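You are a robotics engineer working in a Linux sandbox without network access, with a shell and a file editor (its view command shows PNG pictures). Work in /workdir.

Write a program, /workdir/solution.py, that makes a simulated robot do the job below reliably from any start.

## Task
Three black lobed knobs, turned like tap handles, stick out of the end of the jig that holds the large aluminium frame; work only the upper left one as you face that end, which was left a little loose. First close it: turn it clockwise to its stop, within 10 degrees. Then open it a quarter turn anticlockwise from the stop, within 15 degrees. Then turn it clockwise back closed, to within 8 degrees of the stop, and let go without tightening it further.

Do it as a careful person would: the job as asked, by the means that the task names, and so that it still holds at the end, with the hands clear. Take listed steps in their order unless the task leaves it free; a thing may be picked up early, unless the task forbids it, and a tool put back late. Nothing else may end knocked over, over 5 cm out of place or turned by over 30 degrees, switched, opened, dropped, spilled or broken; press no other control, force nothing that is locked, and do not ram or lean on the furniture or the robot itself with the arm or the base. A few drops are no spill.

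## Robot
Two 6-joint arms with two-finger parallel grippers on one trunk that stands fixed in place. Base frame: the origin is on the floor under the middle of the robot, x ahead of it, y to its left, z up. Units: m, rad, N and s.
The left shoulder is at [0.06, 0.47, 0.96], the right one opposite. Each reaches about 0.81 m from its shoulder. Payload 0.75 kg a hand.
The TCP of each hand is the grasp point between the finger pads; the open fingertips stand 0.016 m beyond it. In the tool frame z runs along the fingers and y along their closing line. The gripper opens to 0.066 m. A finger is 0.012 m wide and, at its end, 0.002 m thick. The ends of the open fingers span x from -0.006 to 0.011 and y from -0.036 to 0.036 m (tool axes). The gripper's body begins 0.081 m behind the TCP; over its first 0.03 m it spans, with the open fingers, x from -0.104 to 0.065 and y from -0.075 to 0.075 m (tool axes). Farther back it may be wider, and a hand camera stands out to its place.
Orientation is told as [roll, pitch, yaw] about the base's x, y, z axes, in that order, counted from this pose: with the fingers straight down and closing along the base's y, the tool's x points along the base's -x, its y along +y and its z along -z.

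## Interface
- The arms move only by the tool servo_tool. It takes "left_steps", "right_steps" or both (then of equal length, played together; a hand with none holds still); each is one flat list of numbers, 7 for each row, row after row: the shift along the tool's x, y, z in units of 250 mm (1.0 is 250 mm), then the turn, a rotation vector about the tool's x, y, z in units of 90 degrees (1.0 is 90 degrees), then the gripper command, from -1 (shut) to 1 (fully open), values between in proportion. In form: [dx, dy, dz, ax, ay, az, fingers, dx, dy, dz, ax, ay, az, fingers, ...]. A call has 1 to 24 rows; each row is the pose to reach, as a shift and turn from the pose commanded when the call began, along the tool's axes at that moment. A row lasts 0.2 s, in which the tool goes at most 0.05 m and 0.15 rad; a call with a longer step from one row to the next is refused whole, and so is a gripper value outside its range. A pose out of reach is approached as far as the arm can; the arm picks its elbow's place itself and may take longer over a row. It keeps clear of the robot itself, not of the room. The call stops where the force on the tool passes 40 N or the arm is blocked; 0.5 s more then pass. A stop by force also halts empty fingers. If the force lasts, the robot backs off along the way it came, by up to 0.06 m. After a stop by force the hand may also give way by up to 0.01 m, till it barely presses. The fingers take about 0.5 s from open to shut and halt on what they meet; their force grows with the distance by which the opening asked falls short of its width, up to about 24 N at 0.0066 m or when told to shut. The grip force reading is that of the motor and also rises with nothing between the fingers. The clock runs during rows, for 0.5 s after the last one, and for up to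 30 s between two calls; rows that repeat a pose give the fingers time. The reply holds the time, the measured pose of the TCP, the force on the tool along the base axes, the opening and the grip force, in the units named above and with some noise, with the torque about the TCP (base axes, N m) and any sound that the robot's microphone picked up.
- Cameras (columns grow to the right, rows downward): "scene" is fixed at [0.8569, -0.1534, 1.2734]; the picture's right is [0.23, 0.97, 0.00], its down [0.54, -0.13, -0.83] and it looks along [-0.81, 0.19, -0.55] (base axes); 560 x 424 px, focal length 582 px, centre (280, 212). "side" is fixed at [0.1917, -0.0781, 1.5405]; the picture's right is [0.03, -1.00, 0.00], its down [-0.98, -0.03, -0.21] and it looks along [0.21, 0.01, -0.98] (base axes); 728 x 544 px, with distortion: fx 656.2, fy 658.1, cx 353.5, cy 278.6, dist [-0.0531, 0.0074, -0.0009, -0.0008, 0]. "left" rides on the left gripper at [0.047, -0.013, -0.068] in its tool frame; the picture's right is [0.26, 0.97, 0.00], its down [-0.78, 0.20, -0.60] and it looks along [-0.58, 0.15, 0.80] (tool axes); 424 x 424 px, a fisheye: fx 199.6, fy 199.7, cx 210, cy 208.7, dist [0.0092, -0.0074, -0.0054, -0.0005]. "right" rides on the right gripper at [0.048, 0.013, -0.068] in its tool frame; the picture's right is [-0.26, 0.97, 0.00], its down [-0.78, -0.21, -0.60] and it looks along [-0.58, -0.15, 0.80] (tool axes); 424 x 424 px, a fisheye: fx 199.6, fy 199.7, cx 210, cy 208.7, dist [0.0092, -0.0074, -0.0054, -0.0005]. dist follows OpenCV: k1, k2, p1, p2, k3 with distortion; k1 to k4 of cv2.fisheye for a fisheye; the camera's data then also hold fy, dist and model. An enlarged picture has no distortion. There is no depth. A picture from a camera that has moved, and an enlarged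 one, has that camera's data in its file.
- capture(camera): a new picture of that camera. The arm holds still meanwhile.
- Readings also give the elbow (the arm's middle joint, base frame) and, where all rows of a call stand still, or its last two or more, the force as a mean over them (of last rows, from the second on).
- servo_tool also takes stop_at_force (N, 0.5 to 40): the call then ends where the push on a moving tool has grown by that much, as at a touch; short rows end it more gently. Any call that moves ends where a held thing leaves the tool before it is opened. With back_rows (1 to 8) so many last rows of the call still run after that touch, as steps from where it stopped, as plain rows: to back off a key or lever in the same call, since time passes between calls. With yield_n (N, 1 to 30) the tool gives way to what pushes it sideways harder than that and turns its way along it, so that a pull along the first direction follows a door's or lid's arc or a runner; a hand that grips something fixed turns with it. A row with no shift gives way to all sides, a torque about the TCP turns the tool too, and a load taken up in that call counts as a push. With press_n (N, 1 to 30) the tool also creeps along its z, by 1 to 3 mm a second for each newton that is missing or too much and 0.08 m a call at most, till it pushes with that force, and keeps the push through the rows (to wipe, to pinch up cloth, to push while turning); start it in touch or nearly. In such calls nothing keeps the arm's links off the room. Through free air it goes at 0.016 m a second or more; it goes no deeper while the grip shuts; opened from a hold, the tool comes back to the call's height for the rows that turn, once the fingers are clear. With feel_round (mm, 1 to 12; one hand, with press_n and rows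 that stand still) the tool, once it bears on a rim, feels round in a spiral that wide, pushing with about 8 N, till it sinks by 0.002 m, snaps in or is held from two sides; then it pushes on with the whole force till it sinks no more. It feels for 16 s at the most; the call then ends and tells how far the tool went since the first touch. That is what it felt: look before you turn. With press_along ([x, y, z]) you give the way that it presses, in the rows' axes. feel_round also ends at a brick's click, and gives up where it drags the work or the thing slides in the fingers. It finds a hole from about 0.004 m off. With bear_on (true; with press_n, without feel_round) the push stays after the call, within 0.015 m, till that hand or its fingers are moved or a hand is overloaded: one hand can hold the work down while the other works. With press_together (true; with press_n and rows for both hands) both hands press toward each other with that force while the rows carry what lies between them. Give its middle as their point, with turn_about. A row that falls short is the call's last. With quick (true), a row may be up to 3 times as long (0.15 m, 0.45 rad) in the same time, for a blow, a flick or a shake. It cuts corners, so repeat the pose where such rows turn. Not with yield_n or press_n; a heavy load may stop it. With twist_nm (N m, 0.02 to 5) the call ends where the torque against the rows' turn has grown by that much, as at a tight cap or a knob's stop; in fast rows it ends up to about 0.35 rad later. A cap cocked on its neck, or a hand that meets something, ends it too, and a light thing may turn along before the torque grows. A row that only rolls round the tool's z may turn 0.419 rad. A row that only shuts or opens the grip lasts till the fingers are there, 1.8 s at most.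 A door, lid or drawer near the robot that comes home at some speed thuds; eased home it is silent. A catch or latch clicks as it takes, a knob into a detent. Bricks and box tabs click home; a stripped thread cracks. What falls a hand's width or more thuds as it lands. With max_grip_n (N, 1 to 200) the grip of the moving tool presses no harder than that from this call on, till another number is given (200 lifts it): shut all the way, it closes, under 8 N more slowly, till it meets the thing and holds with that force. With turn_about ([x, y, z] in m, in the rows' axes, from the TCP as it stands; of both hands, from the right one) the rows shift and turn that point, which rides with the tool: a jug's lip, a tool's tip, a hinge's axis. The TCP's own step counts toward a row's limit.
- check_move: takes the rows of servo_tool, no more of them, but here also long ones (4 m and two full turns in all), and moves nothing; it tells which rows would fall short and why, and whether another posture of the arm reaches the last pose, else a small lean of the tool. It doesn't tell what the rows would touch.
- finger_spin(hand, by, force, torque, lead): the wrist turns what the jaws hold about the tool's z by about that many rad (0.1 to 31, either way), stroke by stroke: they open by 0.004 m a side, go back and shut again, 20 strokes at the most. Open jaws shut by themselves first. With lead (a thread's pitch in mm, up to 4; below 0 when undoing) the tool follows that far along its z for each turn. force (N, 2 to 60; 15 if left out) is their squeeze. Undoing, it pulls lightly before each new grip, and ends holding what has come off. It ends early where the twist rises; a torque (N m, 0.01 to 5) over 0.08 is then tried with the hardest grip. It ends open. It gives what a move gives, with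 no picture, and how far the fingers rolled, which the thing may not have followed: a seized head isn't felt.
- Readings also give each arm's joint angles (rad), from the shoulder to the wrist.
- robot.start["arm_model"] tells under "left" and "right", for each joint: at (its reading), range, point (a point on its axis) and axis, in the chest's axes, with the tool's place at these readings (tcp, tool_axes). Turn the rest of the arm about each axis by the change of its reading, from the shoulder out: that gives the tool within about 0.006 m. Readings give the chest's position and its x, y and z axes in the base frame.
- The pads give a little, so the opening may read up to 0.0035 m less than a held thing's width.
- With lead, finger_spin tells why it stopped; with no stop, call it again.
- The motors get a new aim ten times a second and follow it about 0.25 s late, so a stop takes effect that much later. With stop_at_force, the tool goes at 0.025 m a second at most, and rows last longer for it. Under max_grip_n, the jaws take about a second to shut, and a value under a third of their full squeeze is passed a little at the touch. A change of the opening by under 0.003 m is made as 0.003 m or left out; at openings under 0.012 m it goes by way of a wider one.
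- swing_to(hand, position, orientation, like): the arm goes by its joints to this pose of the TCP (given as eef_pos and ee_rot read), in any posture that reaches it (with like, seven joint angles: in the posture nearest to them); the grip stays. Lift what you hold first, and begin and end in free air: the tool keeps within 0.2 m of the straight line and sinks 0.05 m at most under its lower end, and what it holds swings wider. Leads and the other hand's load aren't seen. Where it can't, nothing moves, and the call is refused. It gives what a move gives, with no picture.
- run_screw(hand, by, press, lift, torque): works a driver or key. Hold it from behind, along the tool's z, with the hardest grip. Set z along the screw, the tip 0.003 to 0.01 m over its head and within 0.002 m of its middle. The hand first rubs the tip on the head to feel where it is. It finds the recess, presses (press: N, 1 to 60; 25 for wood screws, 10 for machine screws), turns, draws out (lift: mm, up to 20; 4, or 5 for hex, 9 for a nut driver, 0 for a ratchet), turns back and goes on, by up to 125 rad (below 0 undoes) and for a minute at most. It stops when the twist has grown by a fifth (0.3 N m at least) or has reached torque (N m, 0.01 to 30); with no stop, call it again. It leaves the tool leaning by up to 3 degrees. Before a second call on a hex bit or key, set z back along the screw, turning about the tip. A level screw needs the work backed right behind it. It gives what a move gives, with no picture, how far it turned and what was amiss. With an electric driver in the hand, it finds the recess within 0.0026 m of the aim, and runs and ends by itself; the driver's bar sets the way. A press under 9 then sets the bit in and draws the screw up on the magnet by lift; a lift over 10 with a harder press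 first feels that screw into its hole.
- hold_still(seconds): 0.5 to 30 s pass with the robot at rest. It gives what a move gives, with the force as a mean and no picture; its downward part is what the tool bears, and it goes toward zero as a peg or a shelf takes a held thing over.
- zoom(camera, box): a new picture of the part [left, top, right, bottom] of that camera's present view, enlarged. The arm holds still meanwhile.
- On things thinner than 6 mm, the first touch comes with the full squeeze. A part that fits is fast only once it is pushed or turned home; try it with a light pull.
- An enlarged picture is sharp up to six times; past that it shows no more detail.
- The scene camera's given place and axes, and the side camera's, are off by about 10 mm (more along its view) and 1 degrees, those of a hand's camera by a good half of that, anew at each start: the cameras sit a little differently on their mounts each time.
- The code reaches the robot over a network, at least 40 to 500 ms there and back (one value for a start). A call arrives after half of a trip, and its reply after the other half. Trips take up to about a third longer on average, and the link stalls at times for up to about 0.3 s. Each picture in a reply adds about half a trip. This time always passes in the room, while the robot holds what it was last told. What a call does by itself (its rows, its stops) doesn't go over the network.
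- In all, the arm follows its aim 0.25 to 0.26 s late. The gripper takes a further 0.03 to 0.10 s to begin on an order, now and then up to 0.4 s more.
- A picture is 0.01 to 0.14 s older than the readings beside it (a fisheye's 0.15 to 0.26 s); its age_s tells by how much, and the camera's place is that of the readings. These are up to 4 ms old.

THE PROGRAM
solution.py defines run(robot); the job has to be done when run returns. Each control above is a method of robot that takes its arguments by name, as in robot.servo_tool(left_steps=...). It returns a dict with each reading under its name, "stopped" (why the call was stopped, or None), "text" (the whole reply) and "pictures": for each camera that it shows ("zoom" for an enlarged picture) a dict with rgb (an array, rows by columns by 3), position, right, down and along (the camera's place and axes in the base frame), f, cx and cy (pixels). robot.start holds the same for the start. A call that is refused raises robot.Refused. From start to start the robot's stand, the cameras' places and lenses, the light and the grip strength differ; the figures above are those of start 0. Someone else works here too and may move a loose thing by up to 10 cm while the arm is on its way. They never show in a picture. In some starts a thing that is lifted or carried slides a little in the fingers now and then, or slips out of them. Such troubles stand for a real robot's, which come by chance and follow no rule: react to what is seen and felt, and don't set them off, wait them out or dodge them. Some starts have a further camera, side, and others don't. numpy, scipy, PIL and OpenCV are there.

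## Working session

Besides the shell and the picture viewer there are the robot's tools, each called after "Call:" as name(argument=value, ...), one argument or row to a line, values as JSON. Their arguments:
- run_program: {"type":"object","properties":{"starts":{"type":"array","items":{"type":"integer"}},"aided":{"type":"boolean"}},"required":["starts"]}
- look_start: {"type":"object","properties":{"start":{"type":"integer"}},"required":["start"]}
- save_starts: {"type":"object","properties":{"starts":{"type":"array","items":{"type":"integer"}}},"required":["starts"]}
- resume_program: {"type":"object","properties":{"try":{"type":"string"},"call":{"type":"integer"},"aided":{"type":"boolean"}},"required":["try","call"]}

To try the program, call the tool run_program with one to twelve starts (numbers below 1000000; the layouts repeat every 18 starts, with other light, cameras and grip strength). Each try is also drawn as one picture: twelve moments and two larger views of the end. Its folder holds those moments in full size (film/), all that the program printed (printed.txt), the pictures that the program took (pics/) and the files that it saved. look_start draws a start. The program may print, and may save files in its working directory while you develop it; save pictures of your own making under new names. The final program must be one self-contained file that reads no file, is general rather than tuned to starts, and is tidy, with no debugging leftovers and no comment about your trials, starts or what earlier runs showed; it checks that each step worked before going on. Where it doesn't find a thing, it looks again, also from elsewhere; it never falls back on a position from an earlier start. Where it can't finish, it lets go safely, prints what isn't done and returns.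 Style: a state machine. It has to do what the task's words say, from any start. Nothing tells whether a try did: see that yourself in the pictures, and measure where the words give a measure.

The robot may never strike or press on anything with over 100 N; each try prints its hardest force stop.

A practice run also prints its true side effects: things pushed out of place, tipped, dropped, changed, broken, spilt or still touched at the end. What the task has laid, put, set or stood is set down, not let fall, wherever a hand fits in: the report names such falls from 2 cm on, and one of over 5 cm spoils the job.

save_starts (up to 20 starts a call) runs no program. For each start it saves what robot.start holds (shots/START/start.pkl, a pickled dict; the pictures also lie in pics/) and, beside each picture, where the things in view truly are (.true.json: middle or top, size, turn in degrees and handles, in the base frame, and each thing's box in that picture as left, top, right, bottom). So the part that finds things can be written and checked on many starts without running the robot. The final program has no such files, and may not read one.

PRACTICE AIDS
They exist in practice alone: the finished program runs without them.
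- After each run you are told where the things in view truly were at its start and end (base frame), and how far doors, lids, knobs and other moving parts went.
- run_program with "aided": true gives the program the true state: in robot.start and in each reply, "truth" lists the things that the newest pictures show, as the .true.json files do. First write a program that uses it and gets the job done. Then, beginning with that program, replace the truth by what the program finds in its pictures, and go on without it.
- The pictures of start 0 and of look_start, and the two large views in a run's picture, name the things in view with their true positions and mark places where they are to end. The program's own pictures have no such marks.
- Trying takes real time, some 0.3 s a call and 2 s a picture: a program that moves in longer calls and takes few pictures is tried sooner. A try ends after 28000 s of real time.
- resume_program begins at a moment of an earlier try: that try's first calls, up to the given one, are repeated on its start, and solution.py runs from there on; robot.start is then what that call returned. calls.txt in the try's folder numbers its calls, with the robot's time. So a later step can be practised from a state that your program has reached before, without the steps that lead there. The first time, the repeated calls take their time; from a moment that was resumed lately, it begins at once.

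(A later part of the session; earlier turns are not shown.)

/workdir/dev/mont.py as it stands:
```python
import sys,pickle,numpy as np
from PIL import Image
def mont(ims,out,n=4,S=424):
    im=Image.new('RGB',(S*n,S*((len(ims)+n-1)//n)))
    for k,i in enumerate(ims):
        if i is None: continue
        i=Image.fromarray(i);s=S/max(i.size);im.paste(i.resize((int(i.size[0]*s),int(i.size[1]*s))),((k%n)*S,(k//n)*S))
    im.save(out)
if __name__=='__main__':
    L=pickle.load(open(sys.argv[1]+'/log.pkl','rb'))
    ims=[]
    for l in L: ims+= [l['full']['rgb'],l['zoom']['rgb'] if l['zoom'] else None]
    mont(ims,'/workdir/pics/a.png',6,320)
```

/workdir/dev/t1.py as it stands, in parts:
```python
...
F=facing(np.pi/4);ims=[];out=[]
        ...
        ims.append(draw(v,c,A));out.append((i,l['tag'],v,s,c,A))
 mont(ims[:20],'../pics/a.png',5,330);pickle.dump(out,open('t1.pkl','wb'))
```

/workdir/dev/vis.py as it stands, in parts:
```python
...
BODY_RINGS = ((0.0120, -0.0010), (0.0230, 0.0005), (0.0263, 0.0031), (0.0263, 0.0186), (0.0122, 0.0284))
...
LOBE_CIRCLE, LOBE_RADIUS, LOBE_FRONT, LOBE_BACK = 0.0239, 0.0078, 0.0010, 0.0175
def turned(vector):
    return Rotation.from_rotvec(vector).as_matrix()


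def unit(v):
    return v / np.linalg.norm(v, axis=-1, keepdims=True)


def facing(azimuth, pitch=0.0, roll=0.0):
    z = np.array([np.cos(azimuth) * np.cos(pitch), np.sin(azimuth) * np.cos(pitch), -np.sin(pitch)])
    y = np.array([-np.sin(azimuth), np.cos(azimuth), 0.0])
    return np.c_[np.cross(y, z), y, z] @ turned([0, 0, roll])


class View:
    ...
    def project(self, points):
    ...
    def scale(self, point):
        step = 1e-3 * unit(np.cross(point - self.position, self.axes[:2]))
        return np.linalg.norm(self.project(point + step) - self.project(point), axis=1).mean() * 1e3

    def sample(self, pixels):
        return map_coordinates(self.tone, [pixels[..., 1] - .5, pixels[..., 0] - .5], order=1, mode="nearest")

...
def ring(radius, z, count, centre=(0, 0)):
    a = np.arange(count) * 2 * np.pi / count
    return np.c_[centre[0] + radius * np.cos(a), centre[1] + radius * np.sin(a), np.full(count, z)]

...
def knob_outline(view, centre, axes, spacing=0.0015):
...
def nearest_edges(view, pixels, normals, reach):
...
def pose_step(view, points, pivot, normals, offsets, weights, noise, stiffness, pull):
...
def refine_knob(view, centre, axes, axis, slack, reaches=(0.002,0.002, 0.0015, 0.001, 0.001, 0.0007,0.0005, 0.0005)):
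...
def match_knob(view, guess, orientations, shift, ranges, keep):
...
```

```bash
cd /workdir/dev; python3 - <<'E'
import re
s=open('vis.py').read()
s=re.sub(r'^BODY_RINGS.*$','BODY_RINGS = ((0.0122, -0.0009), (0.0243, 0.0005), (0.0268, 0.0036), (0.0268, 0.0188), (0.0122, 0.0288))',s,flags=re.M)
s=re.sub(r'^LOBE_CIRCLE, LOBE_RADIUS.*$','LOBE_CIRCLE, LOBE_RADIUS, LOBE_FRONT, LOBE_BACK = 0.0241, 0.0077, 0.0010, 0.0179',s,flags=re.M)
s+='''

FINGER_EDGES = (((-0.0219, 0.0055, -0.040), (-0.0021, 0.0, 0.016), 14),
                ((-0.0021, 0.0, 0.016), (0.0077, 0.0, 0.016), 4),
                ((0.0077, 0.0021, 0.016), (0.0140, 0.0150, -0.014), 12))


def finger_outline(view, gap):
    points, normals = [], []
    for side in (-1, 1):
        for a, b, count in FINGER_EDGES:
            a, b = [(np.array(p) + [0, gap / 2, 0]) * [1, side, 1] for p in (a, b)]
            on_edge = a + np.linspace(0.15, 0.85, count)[:, None] * (b - a)
            along = unit(view.project(on_edge + 0.01 * (b - a)) - view.project(on_edge))
            points.append(on_edge)
            normals.append(side * np.c_[along[:, 1], -along[:, 0]])
    return np.vstack(points), np.vstack(normals)


def fit_mount(shots, told):
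    views = [(View(picture, told), gap) for picture, gap in shots]
    grid = np.arange(-0.021, 0.0211, 0.001)
    shifts = np.stack(np.meshgrid(grid, grid, grid), -1).reshape(-1, 3)
    score = np.zeros(len(shifts))
    for view, gap in views:
        points, normals = finger_outline(view, gap)
        for point, normal in zip(points, normals):
            pixels = view.project(point - shifts)
            score += np.clip(view.sample(pixels + 3 * normal) - view.sample(pixels - 3 * normal), -0.3, 0.3)
    shift, turn = shifts[score.argmax()], np.zeros(3)
    stiffness = np.diag(1 / np.array([0.006] * 3 + [0.006] * 3) ** 2)
    for reach in (3, 3, 2, 2, 1.5, 1, 1):
        terms = []
        for view, gap in views:
            view.position, view.axes = told[0] + shift, told[1] @ turned(turn).T
            points, normals = finger_outline(view, gap)
            terms.append((points, normals, *nearest_edges(view, view.project(points), normals, reach)))
        points, normals, offsets, weights = [np.concatenate(column) for column in zip(*terms)]
        x = pose_step(view, points, view.position, normals, offsets, 0.3 * weights, 0.5 * reach,
                      stiffness, np.r_[shift, turn])
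        shift, turn = shift - x[:3], turn - x[3:]
    quality = float(np.mean(weights * np.exp(-0.5 * offsets ** 2)))
    return quality, (told[0] + shift, told[1] @ turned(turn).T)
'''
open('vis.py','w').write(s)
E
cat > t3.py <<'E'
from vis import *
from t1 import AX,Y,pickle,time
np.set_printoptions(precision=2)
for i in range(8):
    L=pickle.load(open(f'../runs/004_start{i}/log.pkl','rb'));told=(np.array([.048,.013,-.068]),AX)
    for sel in ([0],[1],[0,1]):
        t=time.time();q,(p,A)=fit_mount([(L[k]['zoom'],L[k]['read']['right_finger_gap']) for k in sel],told)
        print(i,sel,'%.2f'%q,(p-told[0])*1e3-Y[i,:3]-[2.8,0,0],end=' | ')
    print('%.1f'%(time.time()-t))
E
python3 t3.py
cat > arm.py <<'E'
from vis import *
UPRIGHT = np.diag([-1.0, 1.0, -1.0])
TIP = np.array([0.003,0,0.016])
class Hand:
    def __init__(self, robot, side):
        self.robot, self.side, self.reading, self.fingers = robot, side, robot.start, 1.0
        picture = robot.start["pictures"][side]
        position, axes = self.pose()
        view = View(picture)
        self.told = (axes.T @ (view.position - position), view.axes @ axes)
        self.mount = self.told
        self.lens = View(picture, self.told)
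    def read(self, name): return self.reading[f"{self.side}_{name}"]
    def pose(self):
        return np.array(self.read("eef_pos")), Rotation.from_euler("xyz", self.read("ee_rot")).as_matrix() @ UPRIGHT
    def row(self, shift, turn): return [float(x) for x in (*np.divide(shift, 0.25), *np.divide(turn, np.pi / 2), self.fingers)]
    def rows_to(self, position, axes, step=0.02):
        here, now = self.pose()
        shift, turn = now.T @ (position - here), Rotation.from_matrix(now.T @ axes).as_rotvec()
        n = min(22, int(max(np.linalg.norm(shift) / step, np.linalg.norm(turn) / 0.1)) + 1)
        return [x for k in [*range(1, n + 1), n] for x in self.row(shift * k / n, turn * k / n)]
    def servo(self, rows, **limits):
        self.reading = self.robot.servo_tool(**{f"{self.side}_steps": rows}, **limits)
        return self.reading["stopped"]
    def reaches(self, position, axes):
        t=self.robot.check_move(**{f"{self.side}_steps": self.rows_to(position, axes)})["text"]
        return "short" not in t
    def move(self, position, axes, step=0.02, **kw): return self.servo(self.rows_to(position, axes, step), **kw)
    def grip(self, fingers, **kw):
        self.fingers = fingers
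        return self.servo(self.row(np.zeros(3), np.zeros(3)) * 3, **kw)
    def zoom(self, point, radius):
        pixel, half = self.lens.project(point), radius * self.lens.scale(point)
        half=min(half,150)
        pixel=np.clip(pixel,half,self.lens.size-half)
        box = [int(x) for x in (*(pixel - half), *(pixel + half))]
        return self.robot.zoom(camera=self.side, box=box)["pictures"]["zoom"]
    def calibrate(self):
        shots=[]
        for f in (0.4,1):
            self.grip(f);shots.append((self.zoom(np.zeros(3),0.05),self.read('finger_gap')))
        q,self.mount=fit_mount(shots,self.told);self.lens.position,self.lens.axes=self.mount
        return q
    def look(self, centre, axes, spread):
        p,R=self.pose();c,A=R.T@(centre-p),R.T@axes
        self.pic=self.zoom(c+0.008*A[:,2],0.04+spread);v=View(self.pic,self.mount)
        d=np.linalg.norm(c-v.position);k=max(.02,spread/d*.6)
        m=match_knob(v,c,[A@turned([0,0,np.radians(a)]) for a in range(-36,36,6)],spread,1+k*np.linspace(-1,1,5),6)
        s,c,A=max((refine_knob(v,c,B,A[:,2],.07) for _,c,B in m),key=lambda f:f[0])
        self.seen=(s,c,A)
        return s,p+R@c,R@A
E
cat > /workdir/solution.py <<'E'
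import sys,pickle; sys.path.insert(0,'/workdir/dev')
from arm import *
np.set_printoptions(precision=2,suppress=True,linewidth=200)
F0=facing(np.pi/4)
def run(robot):
    out=open('log.txt','w');h=Hand(robot,'right');log=[]
    def P(*a): print(*a,file=out,flush=True)
    def st(tag):
        p,R=h.pose();r=h.reading
        P(tag,'t',r['time_s'],'roll %.1f'%np.degrees(np.arctan2(R[:,0]@F0[:,1],R[:,0]@F0[:,0])),'now',[t['now'] for t in r['truth']],'Tz %.2f'%(R[:,2]@h.read('wrist_torque')),'F',R.T@h.read('ft_force'),'gap',h.read('finger_gap'),h.read('grasp_force'),'p',F0.T@(p-c0)*1e3,r['stopped'] or '',[l for l in r['text'].split('\n') if not l.startswith(('left','right','chest','time'))])
    def look(spread):
        nonlocal c,A
        s,c,A=h.look(c,A,spread);_,ct,At=h.seen
        log.append((h.pic,h.mount,h.seen,{k:v for k,v in h.reading.items() if k!='pictures'}));pickle.dump(log,open('log.pkl','wb'))
        P('   look %.2f'%s,'tool',ct*1e3,np.degrees(At[:2,2]),'%.1f'%np.degrees(np.arctan2(At[1,0],At[0,0])),'base',F0.T@(c-c0)*1e3,'ph %.1f'%np.degrees(np.arctan2(A[:,0]@F0[:,1],A[:,0]@F0[:,0])))
    c0=c=np.array(robot.start['truth'][0]['handles'][0])-.009*F0[:,2];A=F0
    P('cal',h.calibrate())
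    p,R=h.pose();h.move(np.r_[p[:2],c[2]+.25],R)
    R=facing(np.pi/4+.2,0.1);p=c-.1*F0[:,2]+[0.03,-0.03,.2]
    h.reading=robot.swing_to(hand='right',position=list(map(float,p)),orientation=list(map(float,Rotation.from_matrix(R@UPRIGHT).as_euler('xyz'))),like=[h.read('joint angles')[0],.3,0,2,0,-1,0]);st('swung');P(h.read('joint angles'))
    def place(back,pitch,roll,off=np.zeros(3)):
        az=np.arctan2(A[1,2],A[0,2]);el=-np.arcsin(A[2,2])
        for lean in (0,4,8,12,16,20,25):
            R=facing(az+np.radians(lean),el+pitch,roll);p=c-back*A[:,2]+R@off-R@TIP
            if h.reaches(p-.006*R[:,2],R): break
        h.move(p,R);st(f'place {back} lean {lean}')
    place(.07,.3,0);look(.04)
    place(.03,0,0);look(.015)
    az=np.arctan2(A[1,2],A[0,2]);F=facing(az)
    ph=np.arctan2(A[:,0]@F[:,1],A[:,0]@F[:,0]);k=np.round((ph-np.pi/2)/(np.pi/5));roll=ph-np.pi/2-k*np.pi/5
    off=np.array([0,.0025*(1 if k%2==0 else -1),0]);P('roll',np.degrees(roll),off)
    for b in (.012,.008,.006,-.014):
        place(b,0,roll,off);look(.006)
    h.grip(-1);st('grip');look(.006)
    def turn(deg,per,**kw):
        _,ct,At=h.seen;n=int(np.ceil(abs(deg)/per));rows=[]
        for i in range(1,n+1):
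            w=At[:,2]*np.radians(deg)*i/n;piv=ct+.012*At[:,2];rows+=h.row(piv-turned(w)@piv,w)
        h.servo(rows,**kw);st(f'turn {deg}')
    for i in range(4): turn(8,2)
    look(.006)
    for i in range(9):
        turn(3,1.5)
        if i%3==2: look(.006)
    for i in range(4): turn(-3,1.5)
    turn(-80,5);look(.006)
    turn(60,5,twist_nm=.2);look(.006)
    turn(40,2,twist_nm=.2);look(.006)
    h.grip(1);st('open');look(.006)
E
```

```text
0 [0] 0.95 [0.03 0.15 0.  ] | 0 [1] 0.96 [-0.13 -0.06  0.18] | 0 [0, 1] 0.95 [-0.02 -0.05  0.03] | 1.0
1 [0] 0.94 [-0.28  0.31 -0.25] | 1 [1] 0.98 [-0.17  0.37 -0.28] | 1 [0, 1] 0.96 [-0.14  0.23 -0.17] | 1.0
2 [0] 0.91 [ 0.19 -0.23  0.08] | 2 [1] 0.93 [ 0.25 -0.33  0.04] | 2 [0, 1] 0.92 [ 0.13 -0.17  0.04] | 1.0
3 [0] 0.97 [0.01 0.18 0.16] | 3 [1] 0.98 [-0.06  0.16  0.4 ] | 3 [0, 1] 0.98 [0.02 0.   0.15] | 1.0
4 [0] 0.96 [0.05 0.16 0.03] | 4 [1] 0.95 [-0.08 -0.01  0.27] | 4 [0, 1] 0.95 [0.01 0.07 0.07] | 0.9
5 [0] 0.87 [ 0.04 -0.07  0.4 ] | 5 [1] 0.93 [ 0.2  -0.07 -0.17] | 5 [0, 1] 0.88 [ 0.13 -0.04  0.36] | 1.0
6 [0] 0.95 [0.01 0.36 0.12] | 6 [1] 0.93 [-0.11  0.28  0.31] | 6 [0, 1] 0.94 [-0.02  0.3   0.18] | 1.0
7 [0] 0.82 [0.05 0.05 0.09] | 7 [1] 0.93 [-0.02  0.01 -0.08] | 7 [0, 1] 0.88 [0.03 0.1  0.07] | 1.1
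```

Call:
run_program(
  starts=[1],
  aided=true,
)

```text
start 1: the program ran to its end; ended at 56 s after 55 calls; force stops 0; side effects: none; picture: runs/005_start1/film.png
truly, at the start (base frame, m): left end-stop knob middle [0.468, 0.058, 0.785], turned to 315.0 degrees (shut 0.0, open 360.0)
truly, at the end (base frame, m): left end-stop knob middle [0.468, 0.058, 0.785], turned to 360.0 degrees (shut 0.0, open 360.0)
truly, parts that move: left end-stop knob turns from 0 (shut) to 360 (open) degrees: 315 at the start, 273 to 360 on the way, 360 at the end
```

```bash
cd /workdir; cat runs/005_start1/log.txt | cut -c1-230
```

```text
cal 0.9511137140657763
swung t 8.8 roll -0.9 now [315.0] Tz 0.08 F [-5.65  1.17  1.98] gap 0.0659 0.0 p [-196.8   -40.87  -99.47]  []
[0.799, 0.29, 0.0, 2.133, -0.271, -0.754, 0.183]
place 0.07 lean 0 t 11.7 roll -0.1 now [315.0] Tz -0.02 F [ -5.49  -2.79 -11.15] gap 0.0659 0.0 p [ -5.2   -4.24 -85.89]  []
   look 0.85 tool [-17.26  34.5   86.31] [-16.87   4.7 ] -30.8 base [ 4.42 30.14  1.64] ph -29.5
place 0.03 lean 0 t 14.0 roll -0.3 now [315.0] Tz 0.03 F [-9.6  -2.06 -8.9 ] gap 0.0659 0.0 p [  2.5   26.52 -43.11]  []
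   look 0.88 tool [-0.23 -0.8  45.71] [ 0.3  -0.01] -29.2 base [ 2.73 29.21  2.52] ph -29.5
roll -11.477436460977014 [ 0. -0.  0.]
place 0.012 lean 0 t 15.7 roll -11.2 now [315.0] Tz 0.15 F [ -8.84  -2.57 -12.37] gap 0.0659 0.0 p [ -1.9   28.14 -26.64]  []
   look 0.88 tool [ 4.66 -2.26 28.78] [ 0.39 -0.56] -18.6 base [ 2.54 27.46  2.25] ph -29.8
place 0.008 lean 0 t 17.3 roll -11.4 now [315.0] Tz 0.09 F [ -9.14  -3.24 -12.87] gap 0.0659 0.0 p [ -1.9   24.32 -21.41]  []
   look 0.87 tool [ 3.85  2.03 23.43] [0.55 0.04] -18.5 base [ 2.46 27.32  1.83] ph -29.9
place 0.006 lean 0 t 18.7 roll -11.8 now [315.0] Tz 0.05 F [-6.96 -1.75 -9.7 ] gap 0.0659 0.2 p [  0.5   23.05 -19.71]  []
   look 0.88 tool [ 1.04  2.57 21.83] [-0.45  0.13] -18.2 base [ 2.56 26.92  1.86] ph -29.9
place -0.014 lean 0 t 20.2 roll -11.6 now [315.0] Tz 0.08 F [ -8.82  -3.07 -14.29] gap 0.0659 0.1 p [-1.6  26.3  -0.76]  []
   look 0.84 tool [ 4.   -0.2   3.02] [-0.14  0.07] -18.5 base [ 2.33 25.52  2.27] ph -30.0
grip t 21.9 roll -11.6 now [315.0] Tz -0.00 F [-10.63  -3.38 -18.99] gap 0.0529 26.3 p [-1.4  26.3  -0.48]  []
   look 0.82 tool [ 3.95 -0.15  2.54] [ 0.03 -0.14] -18.5 base [ 2.48 25.55  2.06] ph -30.1
turn 8 t 23.7 roll -4.4 now [322.3] Tz -0.05 F [ -8.35   0.54 -13.8 ] gap 0.0529 25.7 p [-1.4  25.39 -0.55]  []
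turn 8 t 25.1 roll 3.7 now [330.3] Tz -0.02 F [ -8.55   1.95 -15.84] gap 0.0529 25.8 p [-1.3  24.68 -0.55]  []
turn 8 t 26.5 roll 11.7 now [338.3] Tz -0.01 F [ -9.34   3.   -18.56] gap 0.0529 25.9 p [-1.1  24.25 -0.55]  []
turn 8 t 27.9 roll 19.6 now [346.3] Tz 0.02 F [ -8.47   4.45 -16.69] gap 0.0529 25.5 p [-0.9  23.69 -0.55]  []
   look 0.78 tool [ 3.79 -0.25  2.68] [ 0.42 -0.09] -18.5 base [ 2.78 24.93  2.  ] ph 1.1
turn 3 t 29.4 roll 22.7 now [349.4] Tz -0.01 F [ -7.81   5.05 -18.01] gap 0.0529 26.2 p [-0.9  23.41 -0.55]  []
turn 3 t 30.4 roll 25.6 now [352.2] Tz -0.01 F [ -7.28   5.97 -18.89] gap 0.0529 25.9 p [-0.8  23.26 -0.55]  []
turn 3 t 31.4 roll 29.0 now [355.6] Tz 0.00 F [ -5.46   4.84 -13.17] gap 0.0529 25.9 p [-0.7  22.98 -0.55]  []
   look 0.80 tool [ 3.76 -0.22  2.66] [ 0.45 -0.05] -18.5 base [ 2.72 24.81  1.94] ph 10.4
turn 3 t 32.7 roll 31.7 now [358.3] Tz -0.00 F [ -6.79   6.48 -16.29] gap 0.0529 25.8 p [-0.6  22.84 -0.55]  []
turn 3 t 33.8 roll 33.4 now [360.0] Tz -0.34 F [ -9.42   7.11 -24.71] gap 0.0529 26.2 p [-0.4  22.7  -0.55]  []
turn 3 t 34.8 roll 34.6 now [360.0] Tz -0.81 F [ -9.62   4.65 -23.34] gap 0.0529 26.2 p [ 0.   23.05 -0.62]  []
   look 0.80 tool [ 3.32 -0.15  2.58] [0.42 0.07] -19.7 base [ 2.85 25.01  1.78] ph 14.9
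turn 3 t 36.1 roll 38.2 now [360.0] Tz -0.72 F [ -6.12   4.65 -12.49] gap 0.0529 25.9 p [ 1.1  23.76 -0.48]  []
turn 3 t 37.1 roll 40.9 now [360.0] Tz -0.74 F [ -6.05   5.87 -15.51] gap 0.0524 25.3 p [ 1.5  23.9  -0.48]  []
turn 3 t 38.1 roll 42.6 now [360.0] Tz -1.13 F [-3.32  4.53 -9.81] gap 0.0524 25.1 p [ 1.8  23.97 -0.69]  []
   look 0.80 tool [ 1.36 -0.19  2.57] [0.02 0.06] -27.8 base [ 2.98 24.96  1.79] ph 14.9
turn -3 t 39.4 roll 42.9 now [360.0] Tz -0.42 F [-2.9   4.57 -9.49] gap 0.0527 25.7 p [ 1.8  23.97 -0.69]  []
turn -3 t 40.5 roll 41.7 now [358.9] Tz 0.18 F [ -3.78   4.79 -10.17] gap 0.0527 25.4 p [ 1.8  24.04 -0.62]  []
turn -3 t 41.6 roll 39.0 now [356.2] Tz 0.15 F [ -4.05   4.98 -12.35] gap 0.0527 25.2 p [ 1.8  24.11 -0.55]  []
turn -3 t 42.6 roll 35.8 now [353.0] Tz 0.19 F [-3.87  3.94 -8.75] gap 0.0527 25.4 p [ 1.7  24.18 -0.62]  []
turn -80 t 46.4 roll -43.9 now [273.3] Tz 0.14 F [-5.03 -3.49 -9.11] gap 0.0527 25.5 p [ 1.5  26.45 -0.9 ]  []
   look 0.80 tool [ 1.13 -0.12  3.22] [-0.32 -0.25] 44.2 base [ 2.29 25.83  2.36] ph 0.2
turn 60 t 50.1 roll 14.2 now [331.7] Tz -0.07 F [ -6.69   2.   -13.58] gap 0.0527 26.0 p [ 1.3  24.82 -0.4 ]  []
   look 0.77 tool [ 1.2  -0.23  2.52] [-0.21 -0.45] -27.5 base [ 2.56 25.1   2.08] ph -13.2
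turn 40 t 54.4 roll 42.7 now [360.0] Tz 0.01 F [-0.4  -1.27 -5.13] gap 0.0527 25.8 p [ 1.8  23.9  -0.76] stopped in row 17 (right hand): the torque grew by the amount asked; the commanded pose is now the measured one ['stopped in 
   look 0.81 tool [ 1.09 -0.17  2.52] [ 0.01 -0.15] -27.8 base [ 2.75 24.72  1.69] ph 14.9
open t 56.2 roll 42.6 now [360.0] Tz -0.03 F [-0.32 -0.83 -1.91] gap 0.0656 0.1 p [ 2.2  23.97 -0.69]  []
   look 0.90 tool [0.73 0.08 2.38] [-0.08  0.03] -27.8 base [ 2.72 24.72  1.63] ph 14.9
```

```bash
cd /workdir; python3 - <<'E'
s=open('solution.py').read()
i=s.index("    for i in range(4): turn(8,2)")
s=s[:i]+'''    for i in range(3):
        h.grip(1);turn(18,3);look(.006);h.grip(-1,max_grip_n=4);h.grip(-1);st('light');h.grip(-1,max_grip_n=200);st('grip');look(.006)
    for i in range(4): turn(24,1,twist_nm=.15)
    look(.006)
    h.grip(1);st('open')
    place(.02,0,roll+1.7,off);look(.006)
'''
open('solution.py','w').write(s)
E
```

```text
(no output)
```

Call:
run_program(
  starts=[4],
  aided=true,
)

```text
start 4: the program ran to its end; ended at 65 s after 64 calls; force stops 0; side effects: none; picture: runs/006_start4/film.png
truly, at the start (base frame, m): left end-stop knob middle [0.397, -0.013, 0.785], turned to 315.0 degrees (shut 0.0, open 360.0)
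truly, at the end (base frame, m): left end-stop knob middle [0.397, -0.013, 0.785], turned to 360.0 degrees (shut 0.0, open 360.0)
truly, parts that move: left end-stop knob turns from 0 (shut) to 360 (open) degrees: 315 at the start, 315 to 360 on the way, 360 at the end
```

```bash
cd /workdir; cat runs/006_start4/log.txt | cut -c1-170
```

```text
cal 0.9489039110283544
swung t 8.8 roll -1.1 now [315.0] Tz -0.03 F [ 6.81 -4.14 14.03] gap 0.066 0.0 p [-185.3   -43.63  -98.98]  []
[0.798, 0.087, 0.0, 2.503, -0.236, -0.894, 0.131]
place 0.07 lean 0 t 11.6 roll -0.3 now [315.0] Tz -0.04 F [-9.08 -4.53 -8.21] gap 0.066 0.0 p [-18.6   -0.71 -82.36]  []
   look 0.92 tool [-12.14  -7.89  81.82] [-17.8   -1.87] -27.4 base [-7.86 -8.14 -0.3 ] ph -26.6
place 0.03 lean 25 t 14.6 roll 0.7 now [315.0] Tz -0.03 F [-11.25   2.93  -4.12] gap 0.066 0.1 p [ -9.3  -10.54 -44.25]  []
   look 0.75 tool [  2.73 -12.35  41.24] [  0.32 -24.53] -23.9 base [-8.03 -5.54 -1.42] ph -25.5
roll -7.470044275688102 [ 0. -0.  0.]
place 0.012 lean 0 t 16.8 roll -7.3 now [315.0] Tz 0.02 F [-6.77 -3.85 -7.92] gap 0.066 0.1 p [ -7.6   -9.48 -31.16]  []
   look 0.84 tool [ 0.64  3.48 27.15] [-0.52 -0.54] -19.0 base [-7.22 -7.05 -3.89] ph -26.2
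place 0.008 lean 0 t 18.1 roll -7.4 now [315.0] Tz 0.03 F [-5.51 -3.67 -6.82] gap 0.066 0.1 p [ -9.8   -8.41 -27.56]  []
   look 0.82 tool [ 3.2   3.23 23.69] [-0.38  0.06] -18.8 base [-7.01 -6.7  -3.65] ph -26.2
place 0.006 lean 0 t 19.4 roll -7.5 now [315.0] Tz 0.01 F [-9.7  -4.34 -6.29] gap 0.066 0.1 p [-12.1   -7.64 -24.94]  []
   look 0.82 tool [ 5.9   2.7  20.64] [0.14 0.2 ] -18.8 base [-6.8  -6.65 -3.98] ph -26.3
place -0.014 lean 0 t 20.8 roll -7.7 now [315.0] Tz 0.07 F [-10.92  -3.76  -9.89] gap 0.066 0.0 p [-12.    -6.58  -6.2 ]  []
   look 0.77 tool [5.98 1.24 1.98] [ 0.2  -0.31] -18.4 base [-6.02 -6.22 -3.9 ] ph -26.2
grip t 22.4 roll -7.7 now [315.1] Tz 0.06 F [ -9.26  -6.1  -11.61] gap 0.0532 26.2 p [-11.8   -5.16  -5.64]  []
   look 0.75 tool [ 5.65 -0.12  1.5 ] [ 0.19 -0.8 ] -18.3 base [-6.3  -6.08 -3.89] ph -25.9
turn 18 t 25.8 roll 9.9 now [315.1] Tz -0.02 F [-6.77  1.44 -2.46] gap 0.066 0.0 p [-10.5   -7.99  -5.07]  []
   look 0.79 tool [4.57 0.98 0.68] [ 0.31 -0.11] -35.9 base [-6.21 -6.27 -4.13] ph -26.0
light t 29.5 roll 10.1 now [315.2] Tz -0.00 F [-7.16  2.24 -3.02] gap 0.0537 5.0 p [-10.2   -7.21  -4.86]  []
grip t 30.6 roll 10.1 now [315.2] Tz -0.02 F [-8.55 -2.24 -4.75] gap 0.0534 25.4 p [-10.2   -7.14  -4.79]  []
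   look 0.72 tool [4.43 0.04 0.54] [ 0.36 -0.94] -36.1 base [-5.88 -6.35 -4.02] ph -26.0
turn 18 t 34.1 roll 27.9 now [315.2] Tz -0.03 F [-7.68  3.19 -3.14] gap 0.066 0.1 p [-10.7   -9.62  -5.  ]  []
   look 0.77 tool [5.64 0.39 0.69] [ 0.7  -0.53] -53.8 base [-5.95 -6.66 -3.94] ph -25.8
light t 37.7 roll 28.3 now [315.2] Tz -0.04 F [-8.19  5.33 -4.18] gap 0.0537 5.7 p [-10.4   -9.12  -4.93]  []
grip t 38.9 roll 28.3 now [315.2] Tz -0.03 F [-8.77  5.5  -3.85] gap 0.0534 25.6 p [-10.4   -9.12  -4.93]  []
   look 0.71 tool [5.15 0.01 0.84] [ 0.52 -0.89] -54.3 base [-5.93 -6.72 -3.74] ph -26.0
turn 18 t 42.5 roll 46.0 now [315.2] Tz -0.03 F [-6.43  6.49 -2.33] gap 0.066 0.1 p [ -9.5  -10.82  -5.07]  []
   look 0.80 tool [5.64 0.2  0.42] [ 1.14 -0.62] -71.9 base [-5.75 -6.65 -4.27] ph -25.9
light t 46.0 roll 46.4 now [315.2] Tz -0.02 F [-6.53  6.92 -3.35] gap 0.0537 5.9 p [ -9.7  -10.96  -5.07]  []
grip t 47.2 roll 46.4 now [315.2] Tz -0.04 F [-2.88  4.97 -3.07] gap 0.0534 25.8 p [ -9.7  -10.96  -5.07]  []
   look 0.78 tool [5.93 0.1  0.39] [ 1.35 -0.44] -72.6 base [-5.71 -6.62 -4.26] ph -26.3
turn 24 t 53.2 roll 69.6 now [338.4] Tz -0.19 F [-3.35  8.81 -2.28] gap 0.0534 26.0 p [ -7.5  -12.52  -5.07]  []
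turn 24 t 58.7 roll 91.3 now [360.0] Tz -0.03 F [-1.15  3.19 -1.5 ] gap 0.0534 26.1 p [ -4.8  -12.94  -5.21] stopped in row 24 (right hand): the torque grew by the amount
turn 24 t 59.9 roll 91.3 now [360.0] Tz -0.09 F [-1.46  3.07 -3.12] gap 0.0534 25.6 p [ -4.8  -12.94  -5.21] stopped in row 4 (right hand): the torque grew by the amount 
turn 24 t 61.1 roll 91.3 now [360.0] Tz -0.12 F [-1.26  3.54 -2.4 ] gap 0.0534 25.8 p [ -4.8  -12.87  -5.14] stopped in row 4 (right hand): the torque grew by the amount 
   look 0.80 tool [5.99 0.08 0.48] [ 1.07 -0.45] -144.6 base [-5.04 -6.92 -4.34] ph -53.3
open t 63.2 roll 91.4 now [360.0] Tz -0.03 F [-1.17  1.89 -1.41] gap 0.066 0.1 p [ -4.9  -12.94  -5.07]  []
place 0.02 lean 8 t 64.6 roll 89.8 now [360.0] Tz -0.01 F [  2.01 -11.45   7.87] gap 0.066 0.1 p [  5.3  -10.39 -40.99]  []
   look 0.90 tool [-1.08 11.24 38.02] [-8.55  0.46] -142.9 base [-6.67 -7.67 -3.28] ph -53.3
```

Call:
save_starts(
  starts=[100,101,102,103,104,105,106,107,108,109,110,111,112,113,114,115,116,117,118,119],
)

```text
shots/100: start.pkl, pics/000_scene.true.json, pics/000_right.true.json, pics/000_left.true.json, pics/000_side.true.json
shots/101: start.pkl, pics/000_scene.true.json, pics/000_right.true.json, pics/000_left.true.json, pics/000_side.true.json
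shots/102: start.pkl, pics/000_scene.true.json, pics/000_right.true.json, pics/000_left.true.json, pics/000_side.true.json
shots/103: start.pkl, pics/000_scene.true.json, pics/000_right.true.json, pics/000_left.true.json, pics/000_side.true.json
shots/104: start.pkl, pics/000_scene.true.json, pics/000_right.true.json, pics/000_left.true.json, pics/000_side.true.json
shots/105: start.pkl, pics/000_scene.true.json, pics/000_right.true.json, pics/000_left.true.json, pics/000_side.true.json
shots/106: start.pkl, pics/000_scene.true.json, pics/000_right.true.json, pics/000_left.true.json, pics/000_side.true.json
shots/107: start.pkl, pics/000_scene.true.json, pics/000_right.true.json, pics/000_left.true.json, pics/000_side.true.json
shots/108: start.pkl, pics/000_scene.true.json, pics/000_right.true.json, pics/000_left.true.json, pics/000_side.true.json
shots/109: start.pkl, pics/000_scene.true.json, pics/000_right.true.json, pics/000_left.true.json, pics/000_side.true.json
shots/110: start.pkl, pics/000_scene.true.json, pics/000_right.true.json, pics/000_left.true.json, pics/000_side.true.json
shots/111: start.pkl, pics/000_scene.true.json, pics/000_right.true.json, pics/000_left.true.json, pics/000_side.true.json
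shots/112: start.pkl, pics/000_scene.true.json, pics/000_right.true.json, pics/000_left.true.json, pics/000_side.true.json
shots/113: start.pkl, pics/000_scene.true.json, pics/000_right.true.json, pics/000_left.true.json, pics/000_side.true.json
shots/114: start.pkl, pics/000_scene.true.json, pics/000_right.true.json, pics/000_left.true.json, pics/000_side.true.json
shots/115: start.pkl, pics/000_scene.true.json, pics/000_right.true.json, pics/000_left.true.json, pics/000_side.true.json
shots/116: start.pkl, pics/000_scene.true.json, pics/000_right.true.json, pics/000_left.true.json, pics/000_side.true.json
shots/117: start.pkl, pics/000_scene.true.json, pics/000_right.true.json, pics/000_left.true.json, pics/000_side.true.json
shots/118: start.pkl, pics/000_scene.true.json, pics/000_right.true.json, pics/000_left.true.json, pics/000_side.true.json
shots/119: start.pkl, pics/000_scene.true.json, pics/000_right.true.json, pics/000_left.true.json, pics/000_side.true.json
```

Call:
save_starts(
  starts=[120,121,122,123,124,125,126,127,128,129,130,131,132,133,134,135,136,137,138,139],
)

```text
shots/120: start.pkl, pics/000_scene.true.json, pics/000_right.true.json, pics/000_left.true.json, pics/000_side.true.json
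shots/121: start.pkl, pics/000_scene.true.json, pics/000_right.true.json, pics/000_left.true.json, pics/000_side.true.json
shots/122: start.pkl, pics/000_scene.true.json, pics/000_right.true.json, pics/000_left.true.json, pics/000_side.true.json
shots/123: start.pkl, pics/000_scene.true.json, pics/000_right.true.json, pics/000_left.true.json, pics/000_side.true.json
shots/124: start.pkl, pics/000_scene.true.json, pics/000_right.true.json, pics/000_left.true.json, pics/000_side.true.json
shots/125: start.pkl, pics/000_scene.true.json, pics/000_right.true.json, pics/000_left.true.json, pics/000_side.true.json
shots/126: start.pkl, pics/000_scene.true.json, pics/000_right.true.json, pics/000_left.true.json, pics/000_side.true.json
shots/127: start.pkl, pics/000_scene.true.json, pics/000_right.true.json, pics/000_left.true.json, pics/000_side.true.json
shots/128: start.pkl, pics/000_scene.true.json, pics/000_right.true.json, pics/000_left.true.json, pics/000_side.true.json
shots/129: start.pkl, pics/000_scene.true.json, pics/000_right.true.json, pics/000_left.true.json, pics/000_side.true.json
shots/130: start.pkl, pics/000_scene.true.json, pics/000_right.true.json, pics/000_left.true.json, pics/000_side.true.json
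shots/131: start.pkl, pics/000_scene.true.json, pics/000_right.true.json, pics/000_left.true.json, pics/000_side.true.json
shots/132: start.pkl, pics/000_scene.true.json, pics/000_right.true.json, pics/000_left.true.json, pics/000_side.true.json
shots/133: start.pkl, pics/000_scene.true.json, pics/000_right.true.json, pics/000_left.true.json, pics/000_side.true.json
shots/134: start.pkl, pics/000_scene.true.json, pics/000_right.true.json, pics/000_left.true.json, pics/000_side.true.json
shots/135: start.pkl, pics/000_scene.true.json, pics/000_right.true.json, pics/000_left.true.json, pics/000_side.true.json
shots/136: start.pkl, pics/000_scene.true.json, pics/000_right.true.json, pics/000_left.true.json, pics/000_side.true.json
shots/137: start.pkl, pics/000_scene.true.json, pics/000_right.true.json, pics/000_left.true.json, pics/000_side.true.json
shots/138: start.pkl, pics/000_scene.true.json, pics/000_right.true.json, pics/000_left.true.json, pics/000_side.true.json
shots/139: start.pkl, pics/000_scene.true.json, pics/000_right.true.json, pics/000_left.true.json, pics/000_side.true.json
```

```bash
cd /workdir; sed -n 1,16p runs/006_start4/calls.txt | tr '\n' ';'; cat > /workdir/solution.py <<'E'
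import sys,pickle,re; sys.path.insert(0,'/workdir/dev')
from arm import *
F0=facing(np.pi/4)
def run(robot):
    out=open('log.txt','w');h=Hand(robot,'right') if 'right' in robot.start['pictures'] else None
    if h is None:
        h=Hand.__new__(Hand);h.robot=robot;h.side='right';h.reading=robot.start;h.fingers=1
    c=np.array([.385,-.025,.785])-.009*F0[:,2]
    print(h.read('eef_pos'),h.read('joint angles'),file=out)
    for pitch in (0,8,16,25):
      for lean in (-8,0,8,16,25):
        res=[]
        for back in (0.01,0.02,0.03,.04,.05,.065,.08,.1):
            R=facing(np.pi/4+np.radians(lean),np.radians(pitch));p=c-back*F0[:,2]-R@TIP
            t=robot.check_move(right_steps=h.rows_to(p,R)[-7:])['text']
            res.append('ok  ' if 'short' not in t else 'body' if 'body' in t else t[40:100])
        print(pitch,lean,*res,file=out)
E
```

```text
1 1.4 s servo_tool;2 1.5 s zoom;3 2.9 s servo_tool;4 2.9 s zoom;5 5.2 s servo_tool;6 8.8 s swing_to;7 8.8 s check_move;8 11.6 s servo_tool;9 11.7 s zoom;10 12.3 s check_move;11 12.3 s check_move;12 12.4 s check_move;13 12.5 s check_move;14 12.5 s check_move;15 12.6 s check_move;16 12.7 s check_move;
```

Call:
resume_program(
  try="006_start4",
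  call=8,
)

```text
start 4: the program ran to its end; ended at 23 s after 160 calls; force stops 0; side effects: none; picture: runs/009_start4/film.png
truly, at the start (base frame, m): left end-stop knob middle [0.397, -0.013, 0.785], turned to 315.0 degrees (shut 0.0, open 360.0)
truly, at the end (base frame, m): left end-stop knob middle [0.397, -0.013, 0.785], turned to 315.0 degrees (shut 0.0, open 360.0)
truly, parts that move: left end-stop knob turns from 0 (shut) to 360 (open) degrees: 315 at the start, 315 to 315 on the way, 315 at the end
```

```bash
cd /workdir; cat $(ls -d runs/007* | head -1)/log.txt | cut -c1-200
```

```text
ls: cannot access 'runs/007*': No such file or directory
cat: /log.txt: No such file or directory
```

```bash
cd /workdir; cat runs/009_start4/log.txt | cut -c1-200
```

```text
[0.321, -0.0901, 0.8038] [1.094, 0.681, 0.0, 2.33, 0.318, -1.169, -0.047]
0 -8 body body body body body body body body
0 0 body body body body body body body body
0 8 body body body body body body body body
0 16 body body body body body body body body
0 25 body body body body body body body body
8 -8 body body body body body body body body
8 0 body body body body body body body body
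8 8 ok   body body body body body body body
8 16 ok   ok   ok   ok   body body body body
8 25 ok   ok   ok   ok   ok   ok   ok   body
16 -8 ok   ok   body body body body body body
16 0 ok   ok   ok   ok   body body body body
16 8 ok   ok   ok   ok   ok   ok   body body
16 16 ok   ok   ok   ok   ok   ok   ok   ok  
16 25 ok   ok   ok   ok   ok   ok   ok   ok  
25 -8 ok   ok   ok   ok   ok   ok   ok   ok  
25 0 ok   ok   ok   ok   ok   ok   ok   ok  
25 8 ok   ok   ok   ok   ok   ok   ok   ok  
25 16 ok   ok   ok   ok   ok   ok   ok   ok  
25 25 ok   ok   ok   ok   ok   ok   ok   ok  
```

```bash
cd /workdir/dev; cat > det.py <<'E'
from vis import *
ROOM = np.array([[0.22, -0.8, 0.5], [1.2, 0.8, 1.1]])
def rays(self, pixels):
    angles = np.linspace(0, 1.3, 131)
    fan = np.outer(np.sin(angles), self.axes[0]) + np.outer(np.cos(angles), self.axes[2])
    radii = (self.project(self.position + fan)[:, 0] - self.centre[0]) / self.focal[0]
    flat = (pixels - self.centre) / self.focal + 1e-9
    angle = np.interp(np.linalg.norm(flat, axis=-1), radii, angles)[..., None]
    return np.concatenate([unit(flat) * np.sin(angle), np.cos(angle)], -1) @ self.axes
View.rays=rays
def dark_spots(view, count):
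    pixels = np.mgrid[0:view.size[0]:3, 0:view.size[1]:3].reshape(2, -1).T
    rays = view.rays(pixels)
    found = []
    for distance in 0.16 * 1.15 ** np.arange(15):
        radius = 0.026 * view.focal[0] / distance
        points = view.position + distance * rays
        keep = ((points > ROOM[0]) & (points < ROOM[1])).all(1)
        if not 9 < radius < 50 or not keep.any():
            continue
        tone = gaussian_filter(view.tone, 0.15 * radius)
        def circle(r):
            at = np.clip((pixels[keep, None] + ring(r * radius, 0, 12)[:, :2]).astype(int), 0, view.size - 1)
            return tone[at[..., 1], at[..., 0]]
        inner = np.hstack([circle(0.25), circle(0.6)])
        level = inner.mean(1) + inner.std(1)
        score = np.clip(circle(1.35) - level[:, None], -0.2, 0.5).mean(1)
        found.append(np.c_[score, pixels[keep], np.full(len(score), radius), points[keep]])
    spots, found = [], np.vstack(found)
    while len(spots) < count and len(found):
        best = found[found[:, 0].argmax()]
        spots.append(best[4:])
        found = found[np.linalg.norm(found[:, 1:3] - best[1:3], axis=1) > best[3] + 0.5*found[:,3]]
    return spots
def rough_knob(view, spot):
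    poses = [facing(np.radians(a), 0, np.radians(r)) for a in range(-75, 76, 15) for r in range(0, 72, 12)]
    m = match_knob(view, spot, poses, 0.009, (0.8,0.87, 0.93, 1, 1.07, 1.15, 1.25), 3)
    return max((refine_knob(view, c, A, A[:, 2], 0.15) for _, c, A in m), key=lambda f: f[0])
if __name__=='__main__':
    import pickle,json,sys,time,glob
    from multiprocessing import Pool
    def one(i):
        s=pickle.load(open(f'../shots/{i}/start.pkl','rb'));res=[]
        th=[x for f in glob.glob(f'../shots/{i}/pics/*.true.json') for x in json.load(open(f))['things']][0]
        face=np.array(th['handles'][0])-.009*facing(np.pi/4)[:,2]
        for cam,p in s['pictures'].items():
            v=View(p)
            for k,sp in enumerate(dark_spots(v,6)):
                q,c,A=rough_knob(v,sp)
                res.append((i,cam,k,q,np.linalg.norm(c-face),np.degrees(np.arccos(A[:,2]@facing(np.pi/4)[:,2])),np.linalg.norm(np.cross(sp-face,unit(sp-v.position))),c,A,v.scale(c)))
        return res
    t=time.time()
    with Pool(2) as P: R=P.map(one,list(range(18))+list(range(100,140)))
    print(time.time()-t);pickle.dump(R,open('det.pkl','wb'))
E
cat > detrep.py <<'E'
import pickle,numpy as np
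R=pickle.load(open('det.pkl','rb'))
for cam in ('scene','side','right','left'):
    hit=[min([x for x in r if x[1]==cam and x[4]<.06 and x[5]<20],key=lambda x:-x[3],default=None) for r in R];g=[h for h in hit if h]
    sp=sum(any(x[1]==cam and x[6]<.04 for x in r) for r in R)
    print(cam,'spot',sp,'fit',len(g),'of',len(R),'rank',np.bincount([h[2] for h in g]),'q',np.percentile([h[3] for h in g],[0,10,50]).round(2),'err',np.percentile([h[4] for h in g],[50,100]).round(3),np.percentile([h[5] for h in g],[50,100]).round(1),'false q',np.sort([x[3] for r in R for x in r if x[1]==cam and not(x[4]<.06 and x[5]<20)])[-6:].round(2))
for use in (('scene','side','right','left'),('scene','right','left')):
  rk=[]
  for r in R:
    o=sorted([x for x in r if x[1] in use],key=lambda x:-x[3]);rk.append(next((k for k,x in enumerate(o) if x[4]<.06 and x[5]<20),-1))
  print(rk)
E
export OMP_NUM_THREADS=1 OPENBLAS_NUM_THREADS=1; timeout 570 python3 det.py; python3 detrep.py
```

```text
286.99109387397766
scene spot 36 fit 20 of 58 rank [18  1  1] q [0.65 0.72 0.88] err [0.018 0.058] [2.  6.4] false q [0.65 0.65 0.66 0.66 0.74 0.93]
side spot 47 fit 42 of 58 rank [18 10  5  3  3  3] q [0.71 0.84 0.91] err [0.014 0.033] [0.8 4. ] false q [0.65 0.67 0.67 0.69 0.69 0.89]
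right spot 46 fit 38 of 58 rank [ 3 34  1] q [0.62 0.67 0.78] err [0.016 0.034] [2.8 4.7] false q [0.77 0.77 0.78 0.78 0.78 0.79]
left spot 34 fit 18 of 58 rank [3 8 3 3 0 1] q [0.65 0.67 0.87] err [0.02  0.059] [ 3.2 11.8] false q [0.71 0.72 0.72 0.73 0.76 0.8 ]
[0, 0, 0, 0, 0, 0, 0, 0, 0, 0, 1, 0, 0, 0, 0, 1, 0, 0, -1, 0, 0, -1, 0, 0, 0, 0, 0, 0, 0, 0, 0, 0, 0, 0, 0, 0, 0, 0, 0, 0, 0, 0, 0, 0, 0, 0, 0, 0, 0, 0, 0, 0, 0, 0, 3, 0, 0, 0]
[0, -1, -1, 1, 0, 0, 0, 0, 0, 0, 1, 0, 0, 0, 0, 1, 0, 0, -1, 0, 0, -1, -1, 0, 1, 0, 0, -1, -1, 0, 0, 0, 0, 0, 0, 1, 0, 0, 0, 0, 0, 0, 0, 0, 0, 0, 0, 0, 0, 3, 0, 0, -1, 0, 3, 0, 0, 0]
```

```bash
cd /workdir/dev; cat > detv.py <<'E'
from det import *
import pickle,json,glob
from mont import mont
np.set_printoptions(precision=2,suppress=True)
R=pickle.load(open('det.pkl','rb'));ims=[]
def crop(x):
    v=View(pickle.load(open(f'../shots/{x[0]}/start.pkl','rb'))['pictures'][x[1]]);U=knob_outline(v,x[7],x[8],.003)[1]
    im=cv2.resize((255*(v.rgb/255.)**.6).astype('uint8'),None,fx=4,fy=4,interpolation=cv2.INTER_CUBIC)
    for u in U: cv2.circle(im,(int(u[0]*4),int(u[1]*4)),2,(0,255,0),-1)
    c=(U.mean(0)*4).astype(int);h=int(x[9]*.06*4);im=np.pad(im,((h,h),(h,h),(0,0)))[c[1]:c[1]+2*h,c[0]:c[0]+2*h]
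    im=cv2.resize(im,(230,230));cv2.putText(im,'%d %s %.2f'%(x[0],x[1],x[3]),(3,18),0,.55,(255,255,0),2);return im
ok=lambda x:x[4]<.06 and x[5]<20
F=sorted([x for r in R for x in r if not ok(x)],key=lambda x:-x[3])
F=F[:8]+[x for x in F[8:] if x[1]!='right'][:6]
for x in F[:3]: print(x[0],x[1],x[7],x[8][:,2])
M=[x for r in R for x in r if x[6]<.04 and x[1]=='scene' and not any(ok(y) for y in r if y[1]=='scene')][:14]
mont([crop(x) for x in F+M],'../pics/a.png',7,230)
E
python3 detv.py
```

```text
15 scene [ 1.09 -0.76  0.81] [0.68 0.73 0.02]
110 side [ 1.05 -0.54  0.55] [ 0.72 -0.7   0.01]
117 left [0.45 0.   0.73] [0.73 0.68 0.1 ]
```

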